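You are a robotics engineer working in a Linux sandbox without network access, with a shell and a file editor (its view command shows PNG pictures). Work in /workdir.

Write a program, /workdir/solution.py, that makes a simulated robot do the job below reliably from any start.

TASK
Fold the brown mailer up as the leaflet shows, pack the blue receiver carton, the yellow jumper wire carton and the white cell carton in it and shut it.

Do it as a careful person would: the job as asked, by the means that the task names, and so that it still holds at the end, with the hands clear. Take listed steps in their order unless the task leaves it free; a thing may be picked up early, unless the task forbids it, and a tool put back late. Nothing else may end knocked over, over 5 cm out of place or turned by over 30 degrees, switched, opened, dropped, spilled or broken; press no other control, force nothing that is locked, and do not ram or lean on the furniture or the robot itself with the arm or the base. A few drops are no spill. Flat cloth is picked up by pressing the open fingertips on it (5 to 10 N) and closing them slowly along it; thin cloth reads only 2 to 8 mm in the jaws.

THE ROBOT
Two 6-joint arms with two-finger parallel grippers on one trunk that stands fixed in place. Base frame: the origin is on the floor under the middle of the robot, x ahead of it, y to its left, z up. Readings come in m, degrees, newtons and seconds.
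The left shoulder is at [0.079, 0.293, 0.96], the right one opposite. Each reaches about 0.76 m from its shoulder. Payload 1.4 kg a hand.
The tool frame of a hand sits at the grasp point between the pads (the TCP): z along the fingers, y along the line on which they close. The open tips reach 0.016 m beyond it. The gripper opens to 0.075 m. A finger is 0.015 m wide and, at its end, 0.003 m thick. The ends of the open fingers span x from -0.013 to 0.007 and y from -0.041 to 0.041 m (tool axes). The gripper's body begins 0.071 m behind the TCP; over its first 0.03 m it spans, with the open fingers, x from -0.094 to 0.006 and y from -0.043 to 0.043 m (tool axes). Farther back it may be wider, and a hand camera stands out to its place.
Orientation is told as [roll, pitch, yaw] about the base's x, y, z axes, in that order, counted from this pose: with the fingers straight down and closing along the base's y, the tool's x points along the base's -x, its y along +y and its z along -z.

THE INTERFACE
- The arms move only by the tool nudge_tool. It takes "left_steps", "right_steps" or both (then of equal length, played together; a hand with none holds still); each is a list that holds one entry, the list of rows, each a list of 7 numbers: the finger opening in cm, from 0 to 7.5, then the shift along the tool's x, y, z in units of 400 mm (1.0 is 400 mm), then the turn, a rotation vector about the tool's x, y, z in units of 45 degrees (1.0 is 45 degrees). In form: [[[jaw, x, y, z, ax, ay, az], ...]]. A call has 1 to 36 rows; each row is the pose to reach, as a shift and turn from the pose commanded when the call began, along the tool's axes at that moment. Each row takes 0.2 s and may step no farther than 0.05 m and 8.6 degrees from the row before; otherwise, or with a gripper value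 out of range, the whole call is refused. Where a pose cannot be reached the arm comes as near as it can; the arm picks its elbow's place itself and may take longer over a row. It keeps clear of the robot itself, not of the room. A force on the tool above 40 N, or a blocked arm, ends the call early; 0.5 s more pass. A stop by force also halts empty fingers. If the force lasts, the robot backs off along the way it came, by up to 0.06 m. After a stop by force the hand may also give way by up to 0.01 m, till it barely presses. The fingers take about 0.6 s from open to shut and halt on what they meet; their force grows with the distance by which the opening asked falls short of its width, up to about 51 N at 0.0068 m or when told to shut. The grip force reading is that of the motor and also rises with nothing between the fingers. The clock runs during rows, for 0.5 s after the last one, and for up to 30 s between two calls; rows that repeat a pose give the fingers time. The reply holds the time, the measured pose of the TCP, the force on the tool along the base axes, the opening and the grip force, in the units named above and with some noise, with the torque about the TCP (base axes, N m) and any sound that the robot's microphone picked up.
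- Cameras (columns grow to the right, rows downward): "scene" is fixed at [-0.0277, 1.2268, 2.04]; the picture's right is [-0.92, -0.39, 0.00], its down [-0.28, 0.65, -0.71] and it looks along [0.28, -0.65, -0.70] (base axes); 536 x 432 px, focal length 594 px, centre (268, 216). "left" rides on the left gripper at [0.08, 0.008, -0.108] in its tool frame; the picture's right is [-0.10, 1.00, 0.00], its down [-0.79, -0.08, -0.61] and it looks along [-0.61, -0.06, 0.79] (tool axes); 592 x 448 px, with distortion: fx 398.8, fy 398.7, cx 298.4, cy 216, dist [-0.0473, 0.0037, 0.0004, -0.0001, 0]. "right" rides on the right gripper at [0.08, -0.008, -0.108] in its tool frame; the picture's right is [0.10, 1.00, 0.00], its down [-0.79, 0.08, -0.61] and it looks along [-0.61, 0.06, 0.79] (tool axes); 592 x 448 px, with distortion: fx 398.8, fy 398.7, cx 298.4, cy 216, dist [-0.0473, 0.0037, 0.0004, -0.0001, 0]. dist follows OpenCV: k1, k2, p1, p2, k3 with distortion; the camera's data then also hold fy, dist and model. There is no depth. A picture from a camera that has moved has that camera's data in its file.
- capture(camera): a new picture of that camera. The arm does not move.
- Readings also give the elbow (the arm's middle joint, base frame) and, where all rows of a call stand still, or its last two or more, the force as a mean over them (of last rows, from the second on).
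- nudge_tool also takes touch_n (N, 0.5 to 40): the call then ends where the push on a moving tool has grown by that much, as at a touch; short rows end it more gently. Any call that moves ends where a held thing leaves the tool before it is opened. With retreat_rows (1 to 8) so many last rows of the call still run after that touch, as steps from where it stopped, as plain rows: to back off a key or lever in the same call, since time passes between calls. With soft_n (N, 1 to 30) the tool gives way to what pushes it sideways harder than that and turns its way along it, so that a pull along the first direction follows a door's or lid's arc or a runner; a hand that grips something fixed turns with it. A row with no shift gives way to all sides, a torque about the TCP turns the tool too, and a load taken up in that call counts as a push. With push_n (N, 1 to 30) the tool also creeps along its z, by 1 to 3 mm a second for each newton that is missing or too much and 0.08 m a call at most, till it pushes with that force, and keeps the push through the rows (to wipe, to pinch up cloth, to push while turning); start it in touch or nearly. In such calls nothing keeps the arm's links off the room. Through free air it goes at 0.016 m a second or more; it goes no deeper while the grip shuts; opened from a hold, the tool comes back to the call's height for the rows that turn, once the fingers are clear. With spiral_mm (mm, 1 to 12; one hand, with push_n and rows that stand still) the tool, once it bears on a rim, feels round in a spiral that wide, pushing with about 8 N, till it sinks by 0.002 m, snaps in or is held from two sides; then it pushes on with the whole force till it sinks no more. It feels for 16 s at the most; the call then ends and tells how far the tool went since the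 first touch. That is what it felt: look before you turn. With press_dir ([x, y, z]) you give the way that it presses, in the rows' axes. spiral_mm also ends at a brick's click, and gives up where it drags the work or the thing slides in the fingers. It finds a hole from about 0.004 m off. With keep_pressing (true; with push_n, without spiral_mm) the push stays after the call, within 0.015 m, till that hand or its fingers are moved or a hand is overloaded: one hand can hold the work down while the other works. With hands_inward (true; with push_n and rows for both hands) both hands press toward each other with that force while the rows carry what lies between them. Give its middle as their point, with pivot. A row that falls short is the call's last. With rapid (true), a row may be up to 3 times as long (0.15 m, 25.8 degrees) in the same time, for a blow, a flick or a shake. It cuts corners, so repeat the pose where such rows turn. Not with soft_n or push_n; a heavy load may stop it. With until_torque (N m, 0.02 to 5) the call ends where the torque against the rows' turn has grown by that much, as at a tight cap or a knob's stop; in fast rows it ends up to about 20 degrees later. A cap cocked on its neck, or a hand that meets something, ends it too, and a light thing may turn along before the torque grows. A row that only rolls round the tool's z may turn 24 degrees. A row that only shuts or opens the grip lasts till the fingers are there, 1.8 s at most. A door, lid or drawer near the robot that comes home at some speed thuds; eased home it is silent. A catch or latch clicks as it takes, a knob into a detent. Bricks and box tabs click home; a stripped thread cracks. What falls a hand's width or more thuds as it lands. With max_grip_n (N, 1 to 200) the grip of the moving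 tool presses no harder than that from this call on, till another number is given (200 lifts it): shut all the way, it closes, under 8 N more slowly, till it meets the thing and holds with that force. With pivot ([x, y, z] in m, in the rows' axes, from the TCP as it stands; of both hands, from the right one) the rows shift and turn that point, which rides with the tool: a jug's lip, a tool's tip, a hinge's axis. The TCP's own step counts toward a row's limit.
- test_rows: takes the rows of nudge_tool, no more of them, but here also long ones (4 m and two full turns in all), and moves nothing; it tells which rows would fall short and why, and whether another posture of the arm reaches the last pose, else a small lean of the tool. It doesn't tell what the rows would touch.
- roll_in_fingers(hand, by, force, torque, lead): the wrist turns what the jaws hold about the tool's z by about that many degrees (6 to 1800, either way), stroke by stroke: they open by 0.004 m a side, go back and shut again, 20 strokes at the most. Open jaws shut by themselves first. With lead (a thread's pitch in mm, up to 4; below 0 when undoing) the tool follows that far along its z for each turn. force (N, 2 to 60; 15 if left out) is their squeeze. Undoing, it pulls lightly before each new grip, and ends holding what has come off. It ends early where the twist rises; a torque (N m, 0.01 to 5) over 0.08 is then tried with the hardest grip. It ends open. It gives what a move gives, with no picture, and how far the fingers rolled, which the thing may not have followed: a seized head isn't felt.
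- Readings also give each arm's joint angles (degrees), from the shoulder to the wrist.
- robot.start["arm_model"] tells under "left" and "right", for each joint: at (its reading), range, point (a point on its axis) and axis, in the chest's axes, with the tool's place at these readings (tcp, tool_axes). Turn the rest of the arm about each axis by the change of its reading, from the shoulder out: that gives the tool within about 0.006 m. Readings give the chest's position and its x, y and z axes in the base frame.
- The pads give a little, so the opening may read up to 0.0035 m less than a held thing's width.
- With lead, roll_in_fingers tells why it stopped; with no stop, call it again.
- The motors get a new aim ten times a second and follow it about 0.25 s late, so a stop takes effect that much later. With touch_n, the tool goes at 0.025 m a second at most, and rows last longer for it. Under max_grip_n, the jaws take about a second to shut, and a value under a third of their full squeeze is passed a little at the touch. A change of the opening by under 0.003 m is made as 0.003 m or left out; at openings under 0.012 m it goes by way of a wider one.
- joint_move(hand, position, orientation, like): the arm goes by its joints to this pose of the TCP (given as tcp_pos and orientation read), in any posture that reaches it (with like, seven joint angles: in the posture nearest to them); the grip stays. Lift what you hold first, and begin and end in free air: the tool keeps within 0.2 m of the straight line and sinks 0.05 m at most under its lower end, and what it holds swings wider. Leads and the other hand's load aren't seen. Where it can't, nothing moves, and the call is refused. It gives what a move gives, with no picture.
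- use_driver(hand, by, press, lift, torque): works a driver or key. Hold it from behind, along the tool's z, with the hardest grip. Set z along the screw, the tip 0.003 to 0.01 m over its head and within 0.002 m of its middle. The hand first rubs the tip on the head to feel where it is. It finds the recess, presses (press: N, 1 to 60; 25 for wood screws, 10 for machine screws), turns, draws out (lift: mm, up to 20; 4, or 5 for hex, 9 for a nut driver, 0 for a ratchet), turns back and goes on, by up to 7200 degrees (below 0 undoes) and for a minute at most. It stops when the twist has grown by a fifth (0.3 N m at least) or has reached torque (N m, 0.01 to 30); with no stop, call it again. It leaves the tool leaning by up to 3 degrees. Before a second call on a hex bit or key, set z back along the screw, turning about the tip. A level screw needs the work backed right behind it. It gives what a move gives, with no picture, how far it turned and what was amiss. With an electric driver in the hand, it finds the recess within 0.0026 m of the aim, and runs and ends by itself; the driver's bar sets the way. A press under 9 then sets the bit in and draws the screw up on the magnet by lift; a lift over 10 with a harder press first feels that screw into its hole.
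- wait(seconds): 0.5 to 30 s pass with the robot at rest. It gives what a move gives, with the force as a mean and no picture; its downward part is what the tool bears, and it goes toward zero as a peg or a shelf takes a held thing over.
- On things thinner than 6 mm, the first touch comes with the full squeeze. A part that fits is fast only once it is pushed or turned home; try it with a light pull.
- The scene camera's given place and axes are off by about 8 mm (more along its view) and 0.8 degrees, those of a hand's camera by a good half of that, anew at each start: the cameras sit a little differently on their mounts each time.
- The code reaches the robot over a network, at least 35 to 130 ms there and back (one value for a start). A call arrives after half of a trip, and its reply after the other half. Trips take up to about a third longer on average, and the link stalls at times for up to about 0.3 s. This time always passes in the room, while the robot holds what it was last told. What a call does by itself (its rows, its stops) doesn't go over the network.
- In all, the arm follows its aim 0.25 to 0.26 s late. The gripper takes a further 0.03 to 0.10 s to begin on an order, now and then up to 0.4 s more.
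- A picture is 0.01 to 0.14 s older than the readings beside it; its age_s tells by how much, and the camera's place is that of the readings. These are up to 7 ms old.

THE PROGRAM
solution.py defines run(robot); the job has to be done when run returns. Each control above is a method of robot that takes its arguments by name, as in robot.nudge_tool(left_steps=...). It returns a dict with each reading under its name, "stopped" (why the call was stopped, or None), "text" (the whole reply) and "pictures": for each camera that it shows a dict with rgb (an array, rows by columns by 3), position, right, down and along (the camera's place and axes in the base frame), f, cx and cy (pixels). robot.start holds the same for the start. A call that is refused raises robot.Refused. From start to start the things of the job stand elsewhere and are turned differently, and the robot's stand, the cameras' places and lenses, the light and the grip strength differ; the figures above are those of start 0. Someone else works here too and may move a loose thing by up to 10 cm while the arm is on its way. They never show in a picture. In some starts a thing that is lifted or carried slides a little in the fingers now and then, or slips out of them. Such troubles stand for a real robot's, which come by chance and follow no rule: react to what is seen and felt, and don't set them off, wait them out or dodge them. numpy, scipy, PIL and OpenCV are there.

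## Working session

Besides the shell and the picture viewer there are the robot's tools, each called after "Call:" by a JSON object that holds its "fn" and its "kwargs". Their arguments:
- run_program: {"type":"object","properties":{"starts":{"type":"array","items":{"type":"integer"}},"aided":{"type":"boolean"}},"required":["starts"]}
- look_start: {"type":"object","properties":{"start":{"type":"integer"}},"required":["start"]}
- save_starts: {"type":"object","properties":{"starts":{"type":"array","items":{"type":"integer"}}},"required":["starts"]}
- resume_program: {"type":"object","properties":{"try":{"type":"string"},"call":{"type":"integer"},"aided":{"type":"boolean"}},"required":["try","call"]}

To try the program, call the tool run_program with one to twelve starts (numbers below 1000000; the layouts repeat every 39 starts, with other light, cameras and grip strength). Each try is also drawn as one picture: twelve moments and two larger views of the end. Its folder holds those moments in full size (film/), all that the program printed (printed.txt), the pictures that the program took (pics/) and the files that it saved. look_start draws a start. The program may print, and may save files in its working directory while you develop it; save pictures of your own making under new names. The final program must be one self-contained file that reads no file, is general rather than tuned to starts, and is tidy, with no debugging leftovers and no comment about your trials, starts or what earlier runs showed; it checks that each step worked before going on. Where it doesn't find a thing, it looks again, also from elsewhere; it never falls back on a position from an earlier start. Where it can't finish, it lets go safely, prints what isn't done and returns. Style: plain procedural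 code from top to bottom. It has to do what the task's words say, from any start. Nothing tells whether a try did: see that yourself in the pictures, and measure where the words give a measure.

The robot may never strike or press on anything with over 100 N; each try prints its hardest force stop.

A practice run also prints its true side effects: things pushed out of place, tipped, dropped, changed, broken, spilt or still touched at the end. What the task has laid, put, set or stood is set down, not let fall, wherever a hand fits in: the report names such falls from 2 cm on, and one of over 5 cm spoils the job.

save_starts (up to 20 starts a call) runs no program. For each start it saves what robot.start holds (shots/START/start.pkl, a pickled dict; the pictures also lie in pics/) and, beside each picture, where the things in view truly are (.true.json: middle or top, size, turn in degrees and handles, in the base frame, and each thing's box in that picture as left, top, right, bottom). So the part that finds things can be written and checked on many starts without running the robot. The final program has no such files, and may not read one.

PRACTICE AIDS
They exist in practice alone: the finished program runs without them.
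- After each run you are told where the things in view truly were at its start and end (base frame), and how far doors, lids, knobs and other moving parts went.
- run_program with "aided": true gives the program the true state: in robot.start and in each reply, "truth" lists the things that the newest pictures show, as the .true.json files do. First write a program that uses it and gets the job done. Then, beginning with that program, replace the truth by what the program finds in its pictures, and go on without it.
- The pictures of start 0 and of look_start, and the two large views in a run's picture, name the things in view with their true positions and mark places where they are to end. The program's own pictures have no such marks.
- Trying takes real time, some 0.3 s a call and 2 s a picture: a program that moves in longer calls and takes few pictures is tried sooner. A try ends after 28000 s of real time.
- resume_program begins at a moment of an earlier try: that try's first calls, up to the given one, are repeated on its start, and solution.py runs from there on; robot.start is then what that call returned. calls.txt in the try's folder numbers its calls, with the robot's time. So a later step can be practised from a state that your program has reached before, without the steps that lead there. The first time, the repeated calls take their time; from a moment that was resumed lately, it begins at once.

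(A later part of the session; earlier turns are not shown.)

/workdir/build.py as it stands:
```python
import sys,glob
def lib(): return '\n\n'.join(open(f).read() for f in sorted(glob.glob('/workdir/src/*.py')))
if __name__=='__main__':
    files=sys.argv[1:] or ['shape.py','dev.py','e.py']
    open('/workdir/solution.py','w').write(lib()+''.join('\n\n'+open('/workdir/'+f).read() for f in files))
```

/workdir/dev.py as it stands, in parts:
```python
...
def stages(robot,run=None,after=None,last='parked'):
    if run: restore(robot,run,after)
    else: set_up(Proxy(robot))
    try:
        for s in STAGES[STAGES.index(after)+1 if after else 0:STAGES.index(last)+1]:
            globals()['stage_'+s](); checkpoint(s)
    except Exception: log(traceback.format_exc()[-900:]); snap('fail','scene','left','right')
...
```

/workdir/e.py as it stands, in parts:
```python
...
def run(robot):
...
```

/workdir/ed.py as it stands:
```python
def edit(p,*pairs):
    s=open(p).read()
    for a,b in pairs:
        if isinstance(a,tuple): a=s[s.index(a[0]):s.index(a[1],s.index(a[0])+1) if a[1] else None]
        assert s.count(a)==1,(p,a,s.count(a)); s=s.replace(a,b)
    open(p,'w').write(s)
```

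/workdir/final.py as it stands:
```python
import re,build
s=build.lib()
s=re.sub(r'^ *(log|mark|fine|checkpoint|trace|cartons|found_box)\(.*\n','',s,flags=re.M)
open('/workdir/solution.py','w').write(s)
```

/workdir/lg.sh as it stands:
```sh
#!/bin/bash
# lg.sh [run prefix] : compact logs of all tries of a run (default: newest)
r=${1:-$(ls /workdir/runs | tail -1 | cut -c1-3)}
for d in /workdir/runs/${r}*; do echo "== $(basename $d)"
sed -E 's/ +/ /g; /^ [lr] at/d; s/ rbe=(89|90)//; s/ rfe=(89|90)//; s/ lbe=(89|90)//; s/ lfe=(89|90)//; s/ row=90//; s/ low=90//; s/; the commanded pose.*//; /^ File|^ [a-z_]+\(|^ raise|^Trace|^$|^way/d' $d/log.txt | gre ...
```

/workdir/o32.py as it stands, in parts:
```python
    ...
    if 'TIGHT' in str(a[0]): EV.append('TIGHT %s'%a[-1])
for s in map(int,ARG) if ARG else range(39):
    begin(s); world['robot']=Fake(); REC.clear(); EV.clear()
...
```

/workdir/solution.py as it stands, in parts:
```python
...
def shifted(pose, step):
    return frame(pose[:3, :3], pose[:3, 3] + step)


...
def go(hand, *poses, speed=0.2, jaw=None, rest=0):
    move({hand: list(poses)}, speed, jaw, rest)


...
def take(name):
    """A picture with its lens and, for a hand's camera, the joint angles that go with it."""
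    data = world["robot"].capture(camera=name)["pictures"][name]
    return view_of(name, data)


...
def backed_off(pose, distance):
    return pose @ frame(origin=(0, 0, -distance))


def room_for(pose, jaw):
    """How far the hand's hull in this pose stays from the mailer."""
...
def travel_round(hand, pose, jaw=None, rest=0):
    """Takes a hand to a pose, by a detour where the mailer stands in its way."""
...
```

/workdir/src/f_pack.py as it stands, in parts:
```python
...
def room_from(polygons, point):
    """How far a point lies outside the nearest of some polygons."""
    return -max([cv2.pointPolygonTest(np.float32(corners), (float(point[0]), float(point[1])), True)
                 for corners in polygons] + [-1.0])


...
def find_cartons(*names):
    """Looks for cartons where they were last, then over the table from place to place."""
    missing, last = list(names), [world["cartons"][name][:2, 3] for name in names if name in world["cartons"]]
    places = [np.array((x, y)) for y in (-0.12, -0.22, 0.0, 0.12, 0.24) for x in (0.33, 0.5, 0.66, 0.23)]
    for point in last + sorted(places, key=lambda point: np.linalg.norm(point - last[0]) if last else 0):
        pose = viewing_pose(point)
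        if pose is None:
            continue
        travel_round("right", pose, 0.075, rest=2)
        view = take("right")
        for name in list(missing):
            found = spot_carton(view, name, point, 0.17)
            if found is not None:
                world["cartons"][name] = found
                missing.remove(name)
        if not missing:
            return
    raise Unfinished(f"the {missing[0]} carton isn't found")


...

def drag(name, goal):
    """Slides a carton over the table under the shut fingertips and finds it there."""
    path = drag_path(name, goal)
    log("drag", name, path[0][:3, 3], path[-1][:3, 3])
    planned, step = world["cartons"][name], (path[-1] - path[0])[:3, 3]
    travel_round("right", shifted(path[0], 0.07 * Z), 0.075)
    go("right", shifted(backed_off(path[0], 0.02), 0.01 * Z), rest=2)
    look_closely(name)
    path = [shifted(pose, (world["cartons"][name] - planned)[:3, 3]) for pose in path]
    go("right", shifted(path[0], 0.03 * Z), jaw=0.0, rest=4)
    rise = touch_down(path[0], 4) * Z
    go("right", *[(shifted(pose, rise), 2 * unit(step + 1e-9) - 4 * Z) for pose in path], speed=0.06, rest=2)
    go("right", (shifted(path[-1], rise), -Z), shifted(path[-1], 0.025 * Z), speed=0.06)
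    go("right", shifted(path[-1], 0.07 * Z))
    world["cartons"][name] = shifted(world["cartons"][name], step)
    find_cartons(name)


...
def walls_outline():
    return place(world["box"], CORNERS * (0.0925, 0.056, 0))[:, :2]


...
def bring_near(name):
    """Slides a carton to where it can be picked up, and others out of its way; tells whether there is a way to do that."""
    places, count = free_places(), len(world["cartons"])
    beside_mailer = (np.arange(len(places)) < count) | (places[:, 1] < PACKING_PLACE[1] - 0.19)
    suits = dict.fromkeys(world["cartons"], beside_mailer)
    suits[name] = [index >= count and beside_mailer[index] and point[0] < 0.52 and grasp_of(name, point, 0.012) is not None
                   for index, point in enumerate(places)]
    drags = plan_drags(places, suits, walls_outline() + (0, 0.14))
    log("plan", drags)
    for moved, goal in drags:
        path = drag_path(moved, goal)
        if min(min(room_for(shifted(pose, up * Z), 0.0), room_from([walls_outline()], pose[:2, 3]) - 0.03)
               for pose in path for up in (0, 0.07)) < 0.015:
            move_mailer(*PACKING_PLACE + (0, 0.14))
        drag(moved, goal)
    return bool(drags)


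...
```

```bash
cd /workdir && cat >> o32.py <<'EOF'
EOF
sed 's/^for s in map/_f=follow\ndef follow(hand,path,*a):\n    j=a[1] if a[1] is not None else arms[hand]["jaw"]; B=np.linalg.inv(bench_of()); r=[room_for(p,j) for p in path]; k=int(np.argmin(r))\n    if min(r)<0.013: print([f.function for f in inspect.stack()][2:4],len(path),k,round(min(r),3),"from",((B@arms[hand]["goal"])[:3,3]*1000).round(),"at",((B@path[k])[:3,3]*1000).round(),"to",((B@path[-1])[:3,3]*1000).round(),"ends",round(room_for(arms[hand]["goal"],0),3),round(room_for(arms[hand]["goal"],j),3),round(r[-1],3))\n    _f(hand,path,*a)\nfor s in map/' o32.py > o35.py; python3 o35.py 10 17 19 27 29 31 32 34 35 | cut -c1-220
```

```text
['drag', 'drag'] 18 2 0.011 from [-33. -58. 140.] at [ -32. -110.  144.] to [  84. -206.   90.] ends 0.052 0.032 0.013
10 8 3 drag b 35, |, pick b, box, drag y 171, drag y 129, box, pick y, drag w 115, TIGHT 0.011, pick w
['find_cartons', 'drag'] 6 0 0.011 from [  94. -197.   88.] at [  86. -201.   97.] to [  36. -224.  145.] ends 0.031 0.014 0.03
17 6 3 drag w 51, drag b 41, |, pick b, drag w 80, drag y 132, TIGHT 0.011, pick y, pick w
['find_cartons', 'drag'] 12 1 0.005 from [  31. -204.   89.] at [  27. -211.  100.] to [  22. -234.  152.] ends 0.021 0.006 0.041
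['drag', 'drag'] 17 16 0.005 from [-33. -58. 140.] at [  31. -202.   88.] to [  31. -202.   88.] ends 0.052 0.032 0.005
19 8 3 drag b 79, |, pick b, drag w 112, TIGHT 0.005, box, drag y 223, box, pick y, drag w 45, TIGHT 0.005, pick w
['drag', 'drag'] 19 15 0.007 from [-33. -58. 140.] at [  36. -201.  115.] to [  93. -191.   90.] ends 0.052 0.032 0.011
27 7 3 |, drag b 24, pick b, pick y, drag w 42, TIGHT 0.007, pick w
['find_cartons', 'drag'] 7 0 0.009 from [   2. -206.   89.] at [  -1. -210.   98.] to [ -20. -233.  152.] ends 0.024 0.003 0.05
29 9 3 drag w 75, drag y 38, |, box, drag y 56, drag b 59, box, pick b, pick y, drag w 120, TIGHT 0.009, pick w
['find_cartons', 'drag'] 5 0 0.007 from [  46. -201.   87.] at [  37. -206.   99.] to [  -1. -225.  145.] ends 0.024 0.001 0.043
31 9 3 drag w 51, drag y 37, drag b 116, |, drag w 20, drag y 45, TIGHT 0.007, drag b 45, pick b, box, drag y 20, box, pick y, pick w
['find_cartons', 'drag'] 7 0 0.009 from [   7. -219.   87.] at [   3. -223.   96.] to [ -17. -245.  152.] ends 0.035 0.011 0.053
32 6 3 drag y 21, drag w 77, |, pick b, drag y 100, TIGHT 0.009, pick y, pick w
['pick', 'pick'] 16 2 0.011 from [-33. -58. 140.] at [ -32. -110.  144.] to [  71. -221.   97.] ends 0.052 0.032 0.014
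34 7 3 drag y 198, drag b 47, |, pick b, TIGHT 0.011, drag y 146, pick y, drag w 76, pick w
['pick', 'pick'] 21 2 0.011 from [-33. -58. 140.] at [ -32. -110.  144.] to [ 179. -197.   98.] ends 0.052 0.032 0.014
35 8 3 drag b 144, drag y 187, |, pick b, TIGHT 0.011, drag y 22, pick y, drag w 63, pick w
```

```bash
cd /workdir && python3 - <<'EOF'
from ed import edit
edit('src/f_pack.py',
('''        travel_round("right", pose, 0.075, rest=2)
        view = take("right")
        for name in list(missing):''','''        travel_round("right", pose)
        go("right", pose, jaw=0.075, rest=3)
        view = take("right")
        for name in list(missing):'''),
('''    travel_round("right", shifted(path[0], 0.07 * Z), 0.075)
    go("right", shifted(backed_off(path[0], 0.02), 0.01 * Z), rest=2)
''','''    travel_round("right", shifted(path[0], 0.07 * Z), 0.0)
    go("right", hovering(path[0]))
    go("right", hovering(path[0]), jaw=0.075, rest=4)
'''),
('''def drag(name, goal):''','''def hovering(pose):
    return shifted(backed_off(pose, 0.02), 0.01 * Z)


def drag(name, goal):'''),
('''        if min(min(room_for(shifted(pose, up * Z), 0.0), room_from([walls_outline()], pose[:2, 3]) - 0.03)
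               for pose in path for up in (0, 0.07)) < 0.015:
''','''        if (any(room_for(shifted(pose, up * Z), 0.0) < 0.015 for pose in path for up in (0, 0.07))
                or any(room_from([walls_outline()], pose[:2, 3]) < 0.045 for pose in path)
                or room_for(hovering(path[0]), 0.075) < 0.01):
'''))
open('e.py','w').write('def run(robot): stages(robot)\n')
EOF
python3 o35.py 10 17 19 27 29 31 32 | cut -c1-220; python3 build.py
```

```text
10 7 3 drag b 35, |, pick b, box, drag y 171, drag y 129, box, pick y, drag w 115, pick w
['find_cartons', 'drag'] 6 0 0.011 from [  94. -197.   88.] at [  86. -201.   97.] to [  36. -224.  145.] ends 0.031 0.014 0.03
17 6 3 drag w 51, drag b 41, |, pick b, drag w 80, drag y 132, TIGHT 0.011, pick y, pick w
['find_cartons', 'drag'] 12 1 0.005 from [  31. -204.   89.] at [  27. -211.  100.] to [  22. -234.  152.] ends 0.021 0.006 0.041
19 8 3 drag b 79, |, pick b, drag w 112, TIGHT 0.005, box, drag y 223, box, pick y, box, drag w 45, box, pick w
27 6 3 |, drag b 24, pick b, pick y, box, drag w 42, box, pick w
['find_cartons', 'drag'] 7 0 0.009 from [   2. -206.   89.] at [  -1. -210.   98.] to [ -20. -233.  152.] ends 0.024 0.003 0.05
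29 8 3 drag w 75, drag y 38, |, box, drag y 56, drag b 59, box, pick b, pick y, drag w 120, TIGHT 0.009, pick w
['find_cartons', 'drag'] 5 0 0.007 from [  46. -201.   87.] at [  37. -206.   99.] to [  -1. -225.  145.] ends 0.024 0.001 0.043
31 9 3 drag w 51, drag y 37, drag b 116, |, drag w 20, drag y 45, TIGHT 0.007, drag b 45, pick b, box, drag y 20, box, pick y, pick w
['find_cartons', 'drag'] 7 0 0.009 from [   7. -219.   87.] at [   3. -223.   96.] to [ -17. -245.  152.] ends 0.035 0.011 0.053
32 6 3 drag y 21, drag w 77, |, pick b, drag y 100, TIGHT 0.009, pick y, pick w
```

Call:
{"fn": "run_program", "kwargs": {"starts": [0,19,14,31,12,9], "aided": true}}

```text
start 0: the program ran to its end; ended at 1973 s after 970 calls; force stops 0; side effects: none; picture: runs/102_start0/film.png
truly, at the start (base frame, m): brown mailer middle [0.346, 0.169, 0.741], turned -72.0 degrees; blue receiver carton middle [0.528, -0.089, 0.748], turned 163.0 degrees; brown mailer inside top [0.35, 0.17, 0.743], turned -72.0 degrees; yellow jumper wire carton middle [0.264, -0.093, 0.748], turned -56.0 degrees; white cell carton middle [0.419, -0.162, 0.749], turned 62.0 degrees; brown mailer back wall middle [0.428, 0.195, 0.741], turned to -0.0 degrees (shut 90.0, open 0.0); brown mailer front wall middle [0.265, 0.143, 0.741], turned to 0.0 degrees (shut 90.0, open 0.0); brown mailer left outer wall middle [0.309, 0.286, 0.741], turned to -0.0 degrees (shut 90.0, open 0.0); brown mailer left back ear middle [0.392, 0.301, 0.741], turned to 0.0 degrees (shut 90.0, open 0.0); brown mailer right outer wall middle [0.383, 0.052, 0.741], turned to -0.0 degrees (shut 90.0, open 0.0); brown mailer right back ear middle [0.46, 0.089, 0.741], turned to 0.0 degrees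 (shut 90.0, open 0.0); brown mailer left front ear middle [0.232, 0.25, 0.741], turned to -0.0 degrees (shut 90.0, open 0.0); brown mailer right front ear middle [0.3, 0.038, 0.741], turned to -0.0 degrees (shut 90.0, open 0.0); brown mailer left wall top middle [0.298, 0.319, 0.741], turned to 0.0 degrees (shut 90.0, open 0.0); brown mailer lid middle [0.508, 0.221, 0.741], turned to -0.0 degrees (shut 90.0, open 0.0); brown mailer right wall top middle [0.394, 0.019, 0.741], turned to 0.0 degrees (shut 90.0, open 0.0)
truly, at the end (base frame, m): brown mailer middle [0.406, 0.161, 0.741], turned -69.0 degrees; brown mailer left wall top middle [0.374, 0.242, 0.804], turned to 92.9 degrees (shut 90.0, open 0.0); brown mailer left outer wall middle [0.373, 0.246, 0.773], turned to 89.6 degrees (shut 90.0, open 0.0); brown mailer left inner wall middle [0.376, 0.239, 0.773], turned to 86.4 degrees (shut 90.0, open 0.0); brown mailer left lid wing middle [0.382, 0.222, 0.786], turned to 125.7 degrees (shut 90.0, open 0.0); brown mailer right wall top middle [0.437, 0.079, 0.805], turned to 83.4 degrees (shut 90.0, open 0.0); brown mailer right lid wing middle [0.434, 0.087, 0.781], turned to 91.9 degrees (shut 90.0, open 0.0); brown mailer right outer wall middle [0.438, 0.076, 0.773], turned to 89.6 degrees (shut 90.0, open 0.0); brown mailer right inner wall middle [0.436, 0.082, 0.774], turned to 95.9 degrees (shut 90.0, open 0.0); brown mailer lid middle [0.406, 0.161, 0.805], turned to 88.9 degrees (shut 90.0, open 0.0); brown mailer tuck flap middle [0.358, 0.142, 0.777], turned to 90.7 degrees (shut 90.0, open 0.0); brown mailer front wall middle [0.355, 0.141, 0.773], turned to 89.4 degrees (shut 90.0, open 0.0); brown mailer back wall middle [0.456, 0.18, 0.773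], turned to 90.9 degrees (shut 90.0, open 0.0); mailer leaflet middle [0.772, 0.269, 0.873], turned -90.0 degrees
truly, parts that move: brown mailer back wall turns from 90 (shut) to 0 (open) degrees: -0 at the start, -0 to 147 on the way, 90.9 at the end; brown mailer front wall turns from 90 (shut) to 0 (open) degrees: 0 at the start, 0 to 138.1 on the way, 89.4 at the end; brown mailer left outer wall turns from 90 (shut) to 0 (open) degrees: -0 at the start, -0 to 90.4 on the way, 89.6 at the end; brown mailer left back ear turns from 90 (shut) to 0 (open) degrees: 0 at the start, -27.9 to 154.7 on the way, 89.5 at the end; brown mailer right outer wall turns from 90 (shut) to 0 (open) degrees: -0 at the start, -0 to 90.4 on the way, 89.6 at the end; brown mailer right back ear turns from 90 (shut) to 0 (open) degrees: 0 at the start, -27.9 to 160.4 on the way, 89.5 at the end; brown mailer left front ear turns from 90 (shut) to 0 (open) degrees: -0 at the start, -6.5 to 146.5 on the way, 89.5 at the end; brown mailer right front ear turns from 90 (shut) to 0 (open) degrees: -0 at the start, -6.5 to 148.5 on the way, 89.5 at the end

start 19: the program ran to its end; ended at 836 s after 313 calls; force stops 0; side effects: spares box front is still touched; picture: runs/102_start19/film.png
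truly, at the start (base frame, m): brown mailer middle [0.426, 0.142, 0.741], turned -40.0 degrees; blue receiver carton middle [0.402, -0.057, 0.748], turned 145.0 degrees; brown mailer inside top [0.428, 0.145, 0.743], turned -40.0 degrees; yellow jumper wire carton middle [0.742, -0.156, 0.748], turned -54.0 degrees; white cell carton middle [0.551, -0.126, 0.749], turned 36.0 degrees; brown mailer left front ear middle [0.286, 0.149, 0.741], turned to -0.0 degrees (shut 90.0, open 0.0); brown mailer left outer wall middle [0.332, 0.221, 0.741], turned to -0.0 degrees (shut 90.0, open 0.0); brown mailer front wall middle [0.371, 0.077, 0.741], turned to 0.0 degrees (shut 90.0, open 0.0); brown mailer left wall top middle [0.305, 0.243, 0.741], turned to -0.0 degrees (shut 90.0, open 0.0); brown mailer left inner wall middle [0.279, 0.265, 0.741], turned to -0.0 degrees (shut 90.0, open 0.0); brown mailer left back ear middle [0.394, 0.278, 0.741], turned to 0.0 degrees (shut 90.0, open 0.0); brown mailer back wall middle [0.48, 0.208, 0.741], turned to -0.0 degrees (shut 90.0, open 0.0); brown mailer right front ear middle [0.457, 0.006, 0.741], turned to -0.0 degrees (shut 90.0, open 0.0); brown mailer right outer wall middle [0.519, 0.064, 0.741], turned to -0.0 degrees (shut 90.0, open 0.0); brown mailer left lid wing middle [0.456, 0.338, 0.741], turned to 0.0 degrees (shut 90.0, open 0.0); brown mailer right back ear middle [0.565, 0.135, 0.741], turned to 0.0 degrees (shut 90.0, open 0.0)
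truly, at the end (base frame, m): brown mailer middle [0.438, 0.154, 0.742], turned -89.0 degrees; blue receiver carton middle [0.405, -0.151, 0.748], turned 133.0 degrees; brown mailer inside top [0.442, 0.154, 0.743], turned -89.0 degrees; yellow jumper wire carton middle [0.742, -0.156, 0.748], turned -54.0 degrees; white cell carton middle [0.551, -0.126, 0.749], turned 36.0 degrees; brown mailer left front ear middle [0.38, 0.264, 0.772], turned to -0.8 degrees (shut 90.0, open 0.0); brown mailer front wall middle [0.383, 0.153, 0.773], turned to 87.6 degrees (shut 90.0, open 0.0); brown mailer left outer wall middle [0.435, 0.277, 0.742], turned to 0.1 degrees (shut 90.0, open 0.0); brown mailer left wall top middle [0.434, 0.311, 0.742], turned to -0.1 degrees (shut 90.0, open 0.0); brown mailer left back ear middle [0.496, 0.266, 0.771], turned to -11.3 degrees (shut 90.0, open 0.0); brown mailer back wall middle [0.494, 0.155, 0.773], turned to 87.2 degrees (shut 90.0, open 0.0); brown mailer left lid wing middle [0.496, 0.258, 0.857], turned to 0.0 degrees (shut 90.0, open 0.0); brown mailer left inner wall middle [0.434, 0.346, 0.742], turned to -0.0 degrees (shut 90.0, open 0.0); brown mailer lid middle [0.498, 0.155, 0.857], turned to -0.5 degrees (shut 90.0, open 0.0); brown mailer right front ear middle [0.409, 0.066, 0.773], turned to 90.7 degrees (shut 90.0, open 0.0); brown mailer right back ear middle [0.472, 0.069, 0.773], turned to 93.5 degrees (shut 90.0, open 0.0)
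truly, parts that move: brown mailer left front ear turns from 90 (shut) to 0 (open) degrees: -0 at the start, -4.1 to -0 on the way, -0.8 at the end; brown mailer left outer wall turns from 90 (shut) to 0 (open) degrees: -0 at the start, -0.1 to 0.7 on the way, 0.1 at the end; brown mailer front wall turns from 90 (shut) to 0 (open) degrees: 0 at the start, 0 to 136.8 on the way, 87.6 at the end; brown mailer left wall top turns from 90 (shut) to 0 (open) degrees: -0 at the start, -0.1 to -0 on the way, -0.1 at the end; brown mailer left inner wall turns from 90 (shut) to 0 (open) degrees: -0 at the start, -0 to -0 on the way, -0 at the end; brown mailer left back ear turns from 90 (shut) to 0 (open) degrees: 0 at the start, -29.1 to 0 on the way, -11.3 at the end; brown mailer back wall turns from 90 (shut) to 0 (open) degrees: -0 at the start, -0 to 147.3 on the way, 87.2 at the end; brown mailer right front ear turns from 90 (shut) to 0 (open) degrees: -0 at the start, -4.1 to 152 on the way, 90.7 at the end

start 14: the program ran to its end; ended at 1856 s after 873 calls; force stops 1, the hardest at 40 N; side effects: none; picture: runs/102_start14/film.png
truly, at the start (base frame, m): brown mailer middle [0.461, 0.131, 0.741], turned -64.0 degrees; blue receiver carton middle [0.37, -0.072, 0.748], turned -121.0 degrees; brown mailer inside top [0.465, 0.133, 0.743], turned -64.0 degrees; yellow jumper wire carton middle [0.376, -0.158, 0.748], turned 55.0 degrees; white cell carton middle [0.508, -0.149, 0.749], turned 51.0 degrees; brown mailer left front ear middle [0.337, 0.194, 0.741], turned to -0.0 degrees (shut 90.0, open 0.0); brown mailer right front ear middle [0.435, -0.006, 0.741], turned to -0.0 degrees (shut 90.0, open 0.0); brown mailer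 front wall middle [0.385, 0.094, 0.741], turned to 0.0 degrees (shut 90.0, open 0.0); brown mailer left outer wall middle [0.407, 0.241, 0.741], turned to -0.0 degrees (shut 90.0, open 0.0); brown mailer left wall top middle [0.392, 0.272, 0.741], turned to 0.0 degrees (shut 90.0, open 0.0); brown mailer left inner wall middle [0.376, 0.303, 0.741], turned to 0.0 degrees (shut 90.0, open 0.0); brown mailer right wall top middle [0.531, -0.01, 0.741], turned to 0.0 degrees (shut 90.0, open 0.0); brown mailer right inner wall middle [0.546, -0.041, 0.741], turned to 0.0 degrees (shut 90.0, open 0.0); brown mailer right outer wall middle [0.515, 0.021, 0.741], turned to -0.0 degrees (shut 90.0, open 0.0); brown mailer left back ear middle [0.487, 0.268, 0.741], turned to 0.0 degrees (shut 90.0, open 0.0); brown mailer back wall middle [0.538, 0.169, 0.741], turned to -0.0 degrees (shut 90.0, open 0.0)
truly, at the end (base frame, m): brown mailer middle [0.42, 0.159, 0.741], turned -75.0 degrees; brown mailer left wall top middle [0.398, 0.244, 0.804], turned to 91.2 degrees (shut 90.0, open 0.0); brown mailer left outer wall middle [0.397, 0.247, 0.773], turned to 89.6 degrees (shut 90.0, open 0.0); brown mailer left lid wing middle [0.403, 0.223, 0.786], turned to 124.9 degrees (shut 90.0, open 0.0); brown mailer tuck flap middle [0.37, 0.146, 0.778], turned to 91.2 degrees (shut 90.0, open 0.0); brown mailer lid middle [0.42, 0.159, 0.805], turned to 88.4 degrees (shut 90.0, open 0.0); brown mailer front wall middle [0.367, 0.145, 0.773], turned to 89.3 degrees (shut 90.0, open 0.0); wing nut middle [0.18, -0.602, 0.784], turned 180.0 degrees; steel parts dish middle [0.18, -0.62, 0.781], turned 180.0 degrees; nut middle [0.2, -0.638, 0.778], turned -170.0 degrees; brown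 mailer back wall middle [0.472, 0.172, 0.773], turned to 91.0 degrees (shut 90.0, open 0.0); nut middle [0.16, -0.64, 0.778], turned -140.0 degrees; brown mailer right wall top middle [0.442, 0.074, 0.805], turned to 86.7 degrees (shut 90.0, open 0.0); brown mailer right lid wing middle [0.44, 0.083, 0.782], turned to 91.7 degrees (shut 90.0, open 0.0); brown mailer right inner wall middle [0.441, 0.078, 0.774], turned to 92.6 degrees (shut 90.0, open 0.0); brown mailer right outer wall middle [0.443, 0.071, 0.773], turned to 89.6 degrees (shut 90.0, open 0.0)
truly, parts that move: brown mailer left front ear turns from 90 (shut) to 0 (open) degrees: -0 at the start, -4.9 to 146.1 on the way, 89.5 at the end; brown mailer right front ear turns from 90 (shut) to 0 (open) degrees: -0 at the start, -1 to 152.5 on the way, 89.5 at the end; brown mailer front wall turns from 90 (shut) to 0 (open) degrees: 0 at the start, 0 to 137.2 on the way, 89.3 at the end; brown mailer left outer wall turns from 90 (shut) to 0 (open) degrees: -0 at the start, -0 to 90.4 on the way, 89.6 at the end; brown mailer left wall top turns from 90 (shut) to 0 (open) degrees: 0 at the start, 0 to 98.8 on the way, 91.2 at the end; brown mailer left inner wall turns from 90 (shut) to 0 (open) degrees: 0 at the start, 0 to 108.8 on the way, 88.2 at the end; brown mailer right wall top turns from 90 (shut) to 0 (open) degrees: 0 at the start, 0 to 98.9 on the way, 86.7 at the end; brown mailer right inner wall turns from 90 (shut) to 0 (open) degrees: 0 at the start, 0 to 109 on the way, 92.6 at the end

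start 31: the program ran to its end; ended at 291 s after 165 calls; force stops 0; side effects: none; picture: runs/102_start31/film.png
truly, at the start (base frame, m): brown mailer middle [0.426, 0.211, 0.741], turned 35.0 degrees; blue receiver carton middle [0.318, -0.034, 0.748], turned 93.0 degrees; brown mailer inside top [0.424, 0.214, 0.743], turned 35.0 degrees; yellow jumper wire carton middle [0.399, -0.125, 0.748], turned -51.0 degrees; white cell carton middle [0.486, -0.119, 0.749], turned 3.0 degrees; brown mailer left outer wall middle [0.326, 0.14, 0.741], turned to -0.0 degrees (shut 90.0, open 0.0); brown mailer left back ear middle [0.286, 0.215, 0.741], turned to 0.0 degrees (shut 90.0, open 0.0); brown mailer left wall top middle [0.298, 0.12, 0.741], turned to 0.0 degrees (shut 90.0, open 0.0); brown mailer back wall middle [0.376, 0.28, 0.741], turned to -0.0 degrees (shut 90.0, open 0.0); brown mailer left front ear middle [0.384, 0.078, 0.741], turned to -0.0 degrees (shut 90.0, open 0.0); brown mailer left inner wall middle [0.27, 0.1, 0.741], turned to 0.0 degrees (shut 90.0, open 0.0); brown mailer front wall middle [0.475, 0.141, 0.741], turned to 0.0 degrees (shut 90.0, open 0.0); brown mailer left lid wing middle [0.244, 0.29, 0.741], turned to 0.0 degrees (shut 90.0, open 0.0); brown mailer lid middle [0.328, 0.349, 0.741], turned to -0.0 degrees (shut 90.0, open 0.0); brown mailer right back ear middle [0.468, 0.344, 0.741], turned to 0.0 degrees (shut 90.0, open 0.0); brown mailer right outer wall middle [0.526, 0.281, 0.741], turned to -0.0 degrees (shut 90.0, open 0.0)
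truly, at the end (base frame, m): brown mailer middle [0.418, 0.165, 0.742], turned 17.0 degrees; blue receiver carton middle [0.322, -0.142, 0.748], turned 78.0 degrees; brown mailer inside top [0.417, 0.168, 0.743], turned 17.0 degrees; yellow jumper wire carton middle [0.436, -0.148, 0.748], turned -51.0 degrees; white cell carton middle [0.554, -0.143, 0.749], turned 4.0 degrees; brown mailer lid middle [0.368, 0.327, 0.742], turned to -0.0 degrees (shut 90.0, open 0.0); brown mailer left lid wing middle [0.27, 0.296, 0.742], turned to 0.1 degrees (shut 90.0, open 0.0); brown mailer tuck flap middle [0.344, 0.403, 0.742], turned to 0.2 degrees (shut 90.0, open 0.0); brown mailer back wall middle [0.393, 0.246, 0.742], turned to -0.0 degrees (shut 90.0, open 0.0); brown mailer left back ear middle [0.287, 0.212, 0.742], turned to 0.0 degrees (shut 90.0, open 0.0); brown mailer left front ear middle [0.336, 0.051, 0.741], turned to -0.0 degrees (shut 90.0, open 0.0); brown mailer right lid wing middle [0.466, 0.357, 0.742], turned to -0.0 degrees (shut 90.0, open 0.0); brown mailer right back ear middle [0.499, 0.278, 0.742], turned to 0.1 degrees (shut 90.0, open 0.0); brown mailer left wall top middle [0.267, 0.118, 0.742], turned to -0.0 degrees (shut 90.0, open 0.0); brown mailer left inner wall middle [0.235, 0.108, 0.742], turned to -0.0 degrees (shut 90.0, open 0.0); brown mailer front wall middle [0.443, 0.083, 0.742], turned to 0.0 degrees (shut 90.0, open 0.0)
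truly, parts that move: brown mailer left outer wall turns from 90 (shut) to 0 (open) degrees: -0 at the start, -0 to -0 on the way, 0 at the end; brown mailer left back ear turns from 90 (shut) to 0 (open) degrees: 0 at the start, 0 to 0 on the way, 0 at the end; brown mailer left wall top turns from 90 (shut) to 0 (open) degrees: 0 at the start, 0 to 0 on the way, -0 at the end; brown mailer back wall turns from 90 (shut) to 0 (open) degrees: -0 at the start, -0 to -0 on the way, -0 at the end; brown mailer left front ear turns from 90 (shut) to 0 (open) degrees: -0 at the start, -0.1 to -0 on the way, -0 at the end; brown mailer left inner wall turns from 90 (shut) to 0 (open) degrees: 0 at the start, 0 to 0 on the way, -0 at the end; brown mailer front wall turns from 90 (shut) to 0 (open) degrees: 0 at the start, 0 to 0 on the way, 0 at the end; brown mailer left lid wing turns from 90 (shut) to 0 (open) degrees: 0 at the start, 0 to 0.1 on the way, 0.1 at the end

start 12: the program ran to its end; ended at 1583 s after 747 calls; force stops 2, the hardest at 40 N; side effects: none; picture: runs/102_start12/film.png
truly, at the start (base frame, m): brown mailer middle [0.456, 0.081, 0.741], turned -66.0 degrees; blue receiver carton middle [0.471, -0.203, 0.748], turned 117.0 degrees; brown mailer inside top [0.46, 0.082, 0.743], turned -66.0 degrees; yellow jumper wire carton middle [0.624, -0.142, 0.748], turned -103.0 degrees; white cell carton middle [0.742, -0.035, 0.749], turned 88.0 degrees; brown mailer front wall middle [0.378, 0.046, 0.741], turned to 0.0 degrees (shut 90.0, open 0.0); brown mailer left front ear middle [0.334, 0.149, 0.741], turned to -0.0 degrees (shut 90.0, open 0.0); brown mailer left outer wall middle [0.407, 0.193, 0.741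], turned to -0.0 degrees (shut 90.0, open 0.0); brown mailer right front ear middle [0.424, -0.055, 0.741], turned to -0.0 degrees (shut 90.0, open 0.0); brown mailer left wall top middle [0.393, 0.225, 0.741], turned to 0.0 degrees (shut 90.0, open 0.0); brown mailer left inner wall middle [0.379, 0.256, 0.741], turned to 0.0 degrees (shut 90.0, open 0.0); brown mailer right inner wall middle [0.533, -0.095, 0.741], turned to 0.0 degrees (shut 90.0, open 0.0); brown mailer right wall top middle [0.519, -0.064, 0.741], turned to 0.0 degrees (shut 90.0, open 0.0); brown mailer left back ear middle [0.488, 0.216, 0.741], turned to 0.0 degrees (shut 90.0, open 0.0); brown mailer right outer wall middle [0.505, -0.032, 0.741], turned to -0.0 degrees (shut 90.0, open 0.0); brown mailer back wall middle [0.534, 0.115, 0.741], turned to -0.0 degrees (shut 90.0, open 0.0)
truly, at the end (base frame, m): brown mailer middle [0.416, 0.071, 0.741], turned -90.0 degrees; blue receiver carton middle [0.416, 0.125, 0.751], turned 90.0 degrees; brown mailer inside top [0.42, 0.071, 0.743], turned -90.0 degrees; yellow jumper wire carton middle [0.413, 0.02, 0.751], turned -89.0 degrees; white cell carton middle [0.775, -0.032, 0.749], turned 94.0 degrees; brown mailer right wall top middle [0.416, -0.017, 0.805], turned to 86.3 degrees (shut 90.0, open 0.0); brown mailer right lid wing middle [0.471, -0.032, 0.857], turned to -0.5 degrees (shut 90.0, open 0.0); brown mailer lid middle [0.471, 0.071, 0.857], turned to -0.5 degrees (shut 90.0, open 0.0); brown mailer tuck flap middle [0.472, 0.071, 0.937], turned to 0.4 degrees (shut 90.0, open 0.0); brown mailer right front ear middle [0.385, -0.017, 0.772], turned to 89.5 degrees (shut 90.0, open 0.0); brown mailer right inner wall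 middle [0.416, -0.013, 0.774], turned to 93.0 degrees (shut 90.0, open 0.0); brown mailer right outer wall middle [0.416, -0.02, 0.773], turned to 89.6 degrees (shut 90.0, open 0.0); brown mailer front wall middle [0.362, 0.071, 0.773], turned to 89.3 degrees (shut 90.0, open 0.0); brown mailer back wall middle [0.47, 0.071, 0.773], turned to 89.7 degrees (shut 90.0, open 0.0); brown mailer left wall top middle [0.417, 0.159, 0.804], turned to 91.3 degrees (shut 90.0, open 0.0); brown mailer left lid wing middle [0.472, 0.173, 0.857], turned to -0.5 degrees (shut 90.0, open 0.0)
truly, parts that move: brown mailer front wall turns from 90 (shut) to 0 (open) degrees: 0 at the start, 0 to 137.7 on the way, 89.3 at the end; brown mailer left front ear turns from 90 (shut) to 0 (open) degrees: -0 at the start, -5.9 to 146.3 on the way, 89.5 at the end; brown mailer left outer wall turns from 90 (shut) to 0 (open) degrees: -0 at the start, -0.7 to 90.4 on the way, 89.6 at the end; brown mailer right front ear turns from 90 (shut) to 0 (open) degrees: -0 at the start, -5.9 to 151.4 on the way, 89.5 at the end; brown mailer left wall top turns from 90 (shut) to 0 (open) degrees: 0 at the start, 0 to 99.1 on the way, 91.3 at the end; brown mailer left inner wall turns from 90 (shut) to 0 (open) degrees: 0 at the start, 0 to 110.7 on the way, 88.1 at the end; brown mailer right inner wall turns from 90 (shut) to 0 (open) degrees: 0 at the start, 0 to 98.8 on the way, 93 at the end; brown mailer right wall top turns from 90 (shut) to 0 (open) degrees: 0 at the start, 0 to 99.2 on the way, 86.3 at the end

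start 9: the program ran to its end; ended at 2048 s after 1003 calls; force stops 0; side effects: none; picture: runs/102_start9/film.png
truly, at the start (base frame, m): brown mailer middle [0.342, 0.131, 0.741], turned 12.0 degrees; blue receiver carton middle [0.287, -0.127, 0.748], turned -81.0 degrees; brown mailer inside top [0.341, 0.135, 0.743], turned 12.0 degrees; yellow jumper wire carton middle [0.462, -0.069, 0.748], turned -151.0 degrees; white cell carton middle [0.36, -0.04, 0.749], turned 79.0 degrees; brown mailer back wall middle [0.325, 0.214, 0.741], turned to -0.0 degrees (shut 90.0, open 0.0); brown mailer left outer wall middle [0.222, 0.106, 0.741], turned to -0.0 degrees (shut 90.0, open 0.0); brown mailer left back ear middle [0.216, 0.19, 0.741], turned to 0.0 degrees (shut 90.0, open 0.0); brown mailer front wall middle [0.359, 0.047, 0.741], turned to 0.0 degrees (shut 90.0, open 0.0); brown mailer left wall top middle [0.188, 0.099, 0.741], turned to -0.0 degrees (shut 90.0, open 0.0); brown mailer left front ear middle [0.25, 0.026, 0.741], turned to -0.0 degrees (shut 90.0, open 0.0); brown mailer lid middle [0.308, 0.297, 0.741], turned to -0.0 degrees (shut 90.0, open 0.0); brown mailer left inner wall middle [0.155, 0.092, 0.741], turned to -0.0 degrees (shut 90.0, open 0.0); brown mailer right back ear middle [0.434, 0.236, 0.741], turned to 0.0 degrees (shut 90.0, open 0.0); brown mailer right outer wall middle [0.462, 0.156, 0.741], turned to -0.0 degrees (shut 90.0, open 0.0); brown mailer left lid wing middle [0.207, 0.276, 0.741], turned to 0.0 degrees (shut 90.0, open 0.0)
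truly, at the end (base frame, m): brown mailer middle [0.431, 0.155, 0.741], turned -83.0 degrees; brown mailer left wall top middle [0.421, 0.242, 0.804], turned to 91.3 degrees (shut 90.0, open 0.0); brown mailer left outer wall middle [0.42, 0.246, 0.773], turned to 89.6 degrees (shut 90.0, open 0.0); brown mailer left lid wing middle [0.423, 0.221, 0.786], turned to 125.5 degrees (shut 90.0, open 0.0); brown mailer tuck flap middle [0.38, 0.149, 0.777], turned to 90.9 degrees (shut 90.0, open 0.0); brown mailer front wall middle [0.377, 0.149, 0.773], turned to 89.2 degrees (shut 90.0, open 0.0); brown mailer lid middle [0.432, 0.155, 0.805], turned to 88.7 degrees (shut 90.0, open 0.0); brown mailer back wall middle [0.484, 0.162, 0.773], turned to 91.1 degrees (shut 90.0, open 0.0); brown mailer right wall top middle [0.442, 0.068, 0.805], turned to 87.0 degrees (shut 90.0, open 0.0); brown mailer right lid wing middle [0.441, 0.078, 0.782], turned to 94.3 degrees (shut 90.0, open 0.0); brown mailer right inner wall middle [0.442, 0.072, 0.774], turned to 92.3 degrees (shut 90.0, open 0.0); brown mailer right outer wall middle [0.443, 0.065, 0.773], turned to 89.6 degrees (shut 90.0, open 0.0)
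truly, parts that move: brown mailer back wall turns from 90 (shut) to 0 (open) degrees: -0 at the start, -0.1 to 147.2 on the way, 91.1 at the end; brown mailer left outer wall turns from 90 (shut) to 0 (open) degrees: -0 at the start, -0 to 90.4 on the way, 89.6 at the end; brown mailer left back ear turns from 90 (shut) to 0 (open) degrees: 0 at the start, -28.3 to 150.8 on the way, 89.5 at the end; brown mailer front wall turns from 90 (shut) to 0 (open) degrees: 0 at the start, 0 to 126.9 on the way, 89.2 at the end; brown mailer left wall top turns from 90 (shut) to 0 (open) degrees: -0 at the start, -0 to 98.6 on the way, 91.3 at the end; brown mailer left front ear turns from 90 (shut) to 0 (open) degrees: -0 at the start, -0 to 149.3 on the way, 89.5 at the end; brown mailer lid turns from 90 (shut) to 0 (open) degrees: -0 at the start, -4.1 to 91.3 on the way, 88.7 at the end; brown mailer left inner wall turns from 90 (shut) to 0 (open) degrees: -0 at the start, -0 to 111.9 on the way, 88 at the end
```

```bash
cd /workdir; G='HINDERED|AGAIN|ASTRAY|REFUSED|Unfinished|Error|CK parked|fail|NOT FOUND|TIGHT|^ !|^plan|look l lid' V='held thing left|click' ./lg.sh
```

```text
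== 102_start0
plan [('white', array([ 0.4224, -0.1658])), ('yellow', array([ 0.3424, -0.1258]))]
look l lid=81/80 tuck=119/98 err [ 2.4 -1.6] -0.1 moved [-2. 1.]
AGAIN shut_lid
look l lid=85/82 tuck=90/97 err [ 2.3 -2.3] 0.3 moved [-14. 5.]
AGAIN shut_lid
look l lid=91/89 tuck=90/91 err [ 0.1 -1.7] -1.2 moved [-20. 5.]
AGAIN shut_lid
look l lid=91/89 tuck=94/91 err [ 0.5 -2. ] -1.1 moved [ 0. -1.]
AGAIN shut_lid
<run_path>.Unfinished: the mailer's panel 'lid' doesn't stay folded
fail bw=91 fw=89 liw=86 llwg=126 lwt=93 ld=89 riw=96 rlwg=92 rwt=83 tf=91 | [0.406, 0.161, 0.741] -69.0 t0
== 102_start12
plan [('white', array([ 0.5131, -0.1456]))]
ASTRAY right [ 0.5 -1.7 4.9 -4.1 0.2 -0.1]
 ! 598 stopped in row 5 (right hand): the arm was blocked (hand on something outside)
HINDERED pack stopped in row 5 (right hand): the arm was blocked (hand on something outside)
plan [('white', array([ 0.5131, -0.1656]))]
 ! 656 stopped in row 3 (right hand): the force on the tool passed its limit at 40 N (the readings are from after the stop)
HINDERED pack stopped in row 3 (right hand): the force on the tool passed its limit at 40 N (the readings are from after the stop)
plan [('white', array([ 0.5131, -0.1656]))]
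 ! 714 stopped in row 5 (right hand): the force on the tool passed its limit at 40 N (the readings are from after the stop)
HINDERED pack stopped in row 5 (right hand): the force on the tool passed its limit at 40 N (the readings are from after the stop)
plan [('white', array([ 0.5131, -0.1456]))]
<run_path>.Unfinished: the white carton is out of reach
fail bw=90 fw=89 lwt=91 riw=93 rwt=86 | [0.416, 0.071, 0.741] -90.0 t0
== 102_start14
plan [('blue', array([ 0.4695, -0.1574]))]
plan [('white', array([ 0.4695, -0.1574]))]
look l lid=83/82 tuck=129/96 err [ 2.7 -3.5] 0.1 moved [ 1. -1.]
AGAIN shut_lid
 ! 859 stopped (left hand): the force on the tool passed its limit at 40 N (the readings are from after the stop)
ASTRAY left [-2.1 -3.3 2.4 -5.8 -7.3 -0.2]
ASTRAY right [ -3.7 -12.6 9.3 -14.1 -6.8 0.8]
look l lid=92/88 tuck=80/91 err [-0.6 -1. ] 0.5 moved [-25. 13.]
CK parked 873
== 102_start19
AGAIN lift_side
AGAIN lift_side
AGAIN lift_side
AGAIN lift_side
<run_path>.Unfinished: the mailer's panel 'outer+' doesn't stay folded
fail bw=87 fw=88 lbe=-11 lfe=-1 rbe=94 rfe=91 | [0.438, 0.154, 0.742] -89.0 t0
== 102_start31
HINDERED place a pose was out of reach
HINDERED place a pose was out of reach
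HINDERED place a pose was out of reach
HINDERED place a pose was out of reach
HINDERED place a pose was out of reach
HINDERED place a pose was out of reach
HINDERED place a pose was out of reach
HINDERED place a pose was out of reach
<run_path>.Unfinished: the blank can't be slid to the work place
fail | [0.418, 0.165, 0.742] 17.0 t0
== 102_start9
AGAIN lift_side
plan [('yellow', array([ 0.5215, -0.15 ])), ('white', array([ 0.4415, -0.13 ])), ('blue', array([ 0.3615, -0.13 ]))]
plan [('white', array([ 0.4215, -0.13 ])), ('yellow', array([ 0.5015, -0.15 ]))]
look l lid=82/81 tuck=120/97 err [ 2.5 -1.5] 0.3 moved [1. 1.]
AGAIN shut_lid
look l lid=94/89 tuck=83/91 err [ 1.9 -0.9] 0.1 moved [-11. 7.]
CK parked 1003
```

```bash
cd /workdir && for s in 0 14 9; do echo == $s; sed -n '/^picked/,$p' runs/102_start$s/log.txt | grep -Ev '^  (fit|carton)|^carton|^touch|^down|^ +[lr] at|^picked|^plan|^drag' | sed -E 's/ +/ /g; s/ r?[lr](be|fe|ow|iw|wt)=[0-9]+//g' | awk '/CK packed/{f=1} {b[NR]=$0} f&&!p{for(i=NR-3;i<NR;i++)print b[i];p=1} f' | cut -c1-150 | head -24; done
```

```text
== 0
 blue [ 3. 58.] 179 0.751 0 est [ 1. 57.] -2 age 0
 yellow [ -3. -52.] -3 0.751 0 est [ -5. -46.] 0 age 0
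 white [2. 7.] 180 0.752 0 est [0. 4.] 0 age 0
CK packed 661
look l err [ 2.6 -3.6] -0.5 moved [ 2. -2.]
look r err [-0. 1.1] 0.6 moved [-7. 5.]
flap fw=90 ld=-4 rlwg=152 | [0.43, 0.151, 0.741] -90.0 t0
look r wing+=92/92 lid=-1/-2 err [1.1 0.9] -0.0 moved [ 2. -1.]
look l err [ 3.4 -1.4] -0.3 moved [ 2. -2.]
look l err [ 4.4 -1.5] -0.4 moved [0. 1.]
flap fw=89 llwg=153 ld=-4 | [0.434, 0.149, 0.741] -91.0 t0
look l wing-=89/91 lid=-0/-1 err [ 3.3 -3.4] -0.7 moved [ 1. -3.]
CK wings 746
look l err [ 2.6 -2.9] -0.8 moved [-1. -1.]
look r err [ 2.5 -0.5] -0.4 moved [-0. 3.]
tuck pinched 0.0022
tuck bw=90 fw=89 llwg=91 ld=5 rlwg=92 tf=89 | [0.438, 0.15, 0.742] -89.0 t0
look r tuck=46/45 lid=2/2 err [-0.5 -0.4] -0.1 moved [-0. 2.]
CK tuck 776
look l err [ 4.4 -1.7] -0.1 moved [ 5. -1.]
l38 bw=91 fw=90 llwg=91 ld=28 rlwg=92 tf=118 | [0.437, 0.15, 0.741] -89.0 t0
l55 bw=91 fw=90 llwg=91 ld=45 rlwg=92 tf=125 | [0.437, 0.15, 0.741] -89.0 t0
l59 bw=91 fw=90 llwg=91 ld=51 rlwg=92 tf=125 | [0.437, 0.15, 0.741] -89.0 t0
l63 bw=91 fw=90 llwg=91 ld=56 rlwg=92 tf=127 | [0.437, 0.15, 0.741] -89.0 t0
== 14
 blue [-1. 57.] 3 0.751 0 est [-3. 58.] 2 age 0
 yellow [ -4. -51.] 179 0.751 0 est [ -5. -52.] -1 age 0
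 white [-1. 8.] -179 0.752 0 est [-3. 6.] 0 age 0
CK packed 659
look l err [ 2.6 -3.3] -0.3 moved [ 1. -3.]
look r err [1. 1.4] 0.6 moved [-1. 4.]
flap fw=89 ld=-3 rlwg=151 | [0.435, 0.15, 0.742] -90.0 t0
look r wing+=90/92 lid=-0/-1 err [1. 1.1] 0.5 moved [ 1. -1.]
look l err [ 4.2 -0.8] 0.3 moved [ 3. -2.]
look l err [ 3.2 -1.4] 0.1 moved [ 3. -2.]
flap fw=89 llwg=153 ld=-4 | [0.438, 0.147, 0.741] -90.0 t0
look l wing-=93/91 lid=-0/-1 err [ 1.4 -4.1] -0.4 moved [-1. -2.]
CK wings 744
look l err [ 1.2 -2.4] -0.5 moved [-0. 2.]
look r err [ 3.1 -0.5] -0.0 moved [2. 2.]
tuck pinched 0.0019
tuck bw=89 fw=89 llwg=91 ld=3 rlwg=92 tf=92 | [0.44, 0.148, 0.742] -89.0 t0
look r tuck=48/47 lid=2/2 err [1.5 1.5] 0.5 moved [1. 3.]
CK tuck 776
look l err [ 2.3 -1.6] 0.4 moved [ 1. -3.]
l38 bw=91 fw=90 llwg=91 ld=26 rlwg=92 tf=119 | [0.441, 0.148, 0.741] -89.0 t0
l55 bw=91 fw=90 llwg=91 ld=47 rlwg=92 tf=122 | [0.441, 0.148, 0.741] -89.0 t0
l59 bw=91 fw=90 llwg=91 ld=52 rlwg=92 tf=122 | [0.441, 0.148, 0.741] -89.0 t0
l63 bw=91 fw=90 llwg=91 ld=60 rlwg=92 tf=122 | [0.441, 0.148, 0.741] -89.0 t0
== 9
 blue [-5. 59.] 4 0.751 0 est [-5. 59.] 3 age 0
 yellow [ 1. -47.] 180 0.751 0 est [ -1. -49.] -1 age 0
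 white [-3. 11.] -179 0.752 0 est [-4. 9.] 0 age 0
CK packed 783
look l err [ 1.9 -2.5] -0.3 moved [ 1. -2.]
look r err [2. 1.6] 0.5 moved [-1. 2.]
flap fw=89 ld=-4 rlwg=156 | [0.435, 0.149, 0.741] -90.0 t0
look r wing+=94/95 lid=-1/-2 err [1.7 1.9] -0.3 moved [1. 0.]
look l err [ 2.5 -0.8] 0.1 moved [ 1. -3.]
look l err [ 3.6 -0.8] -0.0 moved [ 3. -2.]
flap fw=89 llwg=155 ld=-4 | [0.436, 0.148, 0.741] -91.0 t0
look l wing-=91/92 lid=-1/-2 err [ 1.1 -2. ] -0.5 moved [-2. -0.]
CK wings 869
look l err [ 1.4 -1.8] -0.3 moved [0. 0.]
look r err [ 3.1 -0.2] -0.1 moved [2. 2.]
tuck pinched 0.002
tuck bw=89 fw=89 llwg=92 ld=2 rlwg=94 tf=93 | [0.439, 0.149, 0.742] -89.0 t0
look r tuck=48/48 lid=2/2 err [1.7 0. ] -0.1 moved [1. 1.]
CK tuck 902
look l err [ 3.2 -1.2] -0.2 moved [ 1. -1.]
l38 bw=91 fw=90 llwg=92 ld=26 rlwg=94 tf=118 | [0.439, 0.149, 0.741] -89.0 t0
 ! 926 stopped in row 2 (left hand): the held thing left the tool; the commanded pose is now the measured one stopped in row 2 (left hand): the held t
l55 bw=91 fw=90 llwg=92 ld=46 rlwg=94 tf=123 | [0.44, 0.149, 0.741] -89.0 t0
l59 bw=91 fw=90 llwg=92 ld=51 rlwg=94 tf=122 | [0.44, 0.149, 0.741] -89.0 t0
```

```bash
cd /workdir && for s in 0 14 9; do echo == $s; sed -n '/^picked/,/CK packed/p' runs/102_start$s/log.txt | grep -Ev '^  (fit|carton)|^carton|^down|^plan|^drag|^look' | sed -E 's/ +/ /g; s/ r?[lr](be|fe|ow|iw|wt)=[0-9]+//g; s/dq.*//'  | cut -c1-150 | awk '!s[$0]++'; done
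```

```text
== 0
picked blue 0.041
touch -3.8
 r at [ 1.8 24.9 6.2] goal [ 7. 30. 6.5] 
 blue [ 2. 29.] 180 0.751 0 est [-1. 26.] -2 age 0
touch -4.7
touch -1.7
 blue [ 2. 29.] 180 0.751 0 est [-1. 27.] -1 age 0
 ?? right stop 0 is -3 mm under the table
touch -3.2
picked yellow 0.0374
touch -3.6
 r at [ 0.5 -35.2 6.4] goal [ 7. -32. 6.7] 
 blue [ 1. 29.] -180 0.751 0 est [-1. 26.] -1 age 0
 yellow [ -4. -33.] 0 0.751 0 est [ -4. -35.] 0 age 0
touch -0.8
 blue [ 2. 37.] -179 0.751 0 est [-0. 35.] -2 age 0
 yellow [ -3. -52.] -3 0.751 0 est [ 10. -30.] 90 age 0
touch -0.6
 blue [ 3. 58.] 179 0.751 0 est [ 1. 56.] -2 age 0
 yellow [ -3. -52.] -3 0.751 0 est [ -5. -53.] -3 age 0
 ?? right stop 0 is -4 mm under the table
picked white 0.0355
touch -3.0
 r at [2. 4.5 7. ] goal [7. 9.3 7.3] 
 blue [ 3. 58.] 179 0.751 0 est [ 1. 57.] -2 age 0
 yellow [ -3. -52.] -3 0.751 0 est [ -5. -46.] 0 age 0
 white [2. 7.] 180 0.752 0 est [0. 4.] 0 age 0
CK packed 661
== 14
picked blue 0.041
touch 1.4
 r at [ 4.6 27.2 11.4] goal [ 7. 30. 10.] 
 blue [-2. 29.] 0 0.751 0 est [-4. 28.] -1 age 0
touch -1.7
picked yellow 0.0377
touch -1.8
 r at [ 2. -36.7 8.2] goal [ 7. -32. 10.] 
 yellow [ -3. -35.] -179 0.751 0 est [ -4. -36.] 1 age 0
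touch 0.7
 blue [-3. 38.] 0 0.751 0 est [-5. 36.] -1 age 0
 yellow [ -4. -51.] 179 0.751 0 est [ 9. -29.] 93 age 0
touch 1.2
 blue [-3. 52.] 2 0.751 0 est [-4. 52.] 2 age 0
 yellow [ -4. -51.] 179 0.751 0 est [ -5. -52.] -1 age 0
touch -3.9
 yellow [ -4. -51.] 179 0.751 0 est [ -6. -52.] -1 age 0
touch -1.9
picked white 0.0355
touch -0.6
 r at [3.3 7.4 9.4] goal [ 7. 10.3 10. ] 
 blue [-1. 57.] 3 0.751 0 est [-3. 58.] 2 age 0
 white [-1. 8.] -179 0.752 0 est [-3. 6.] 0 age 0
CK packed 659
== 9
picked blue 0.0412
touch 1.7
 r at [ 4.9 25.8 11.7] goal [ 7. 30. 10.] 
 blue [-4. 27.] 1 0.751 0 est [-5. 27.] -1 age 0
touch -3.0
touch -3.5
 blue [-4. 29.] 0 0.751 0 est [-5. 27.] -1 age 0
 ?? right stop 0 is -3 mm under the table
touch -2.2
picked yellow 0.0374
touch 0.5
 r at [ 4.1 -35.5 10.5] goal [ 7. -32. 10.] 
 blue [-4. 29.] 0 0.751 0 est [-6. 27.] 0 age 0
 yellow [ 0. -30.] -180 0.751 0 est [ -1. -31.] 0 age 0
touch 2.2
 blue [-5. 41.] 2 0.751 0 est [-6. 40.] 0 age 0
 yellow [ 0. -47.] 179 0.751 0 est [-15. -27.] 92 age 0
touch 2.5
 blue [-5. 59.] 4 0.751 0 est [-5. 59.] 2 age 0
 yellow [ 1. -47.] 180 0.751 0 est [ -0. -43.] -1 age 0
touch -0.5
picked white 0.0357
touch 1.4
 r at [ 3.3 10. 11.4] goal [ 7. 14.4 10. ] 
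 blue [-5. 59.] 4 0.751 0 est [-5. 59.] 3 age 0
 yellow [ 1. -47.] 180 0.751 0 est [ -1. -49.] -1 age 0
 white [-3. 11.] -179 0.752 0 est [-4. 9.] 0 age 0
CK packed 783
```

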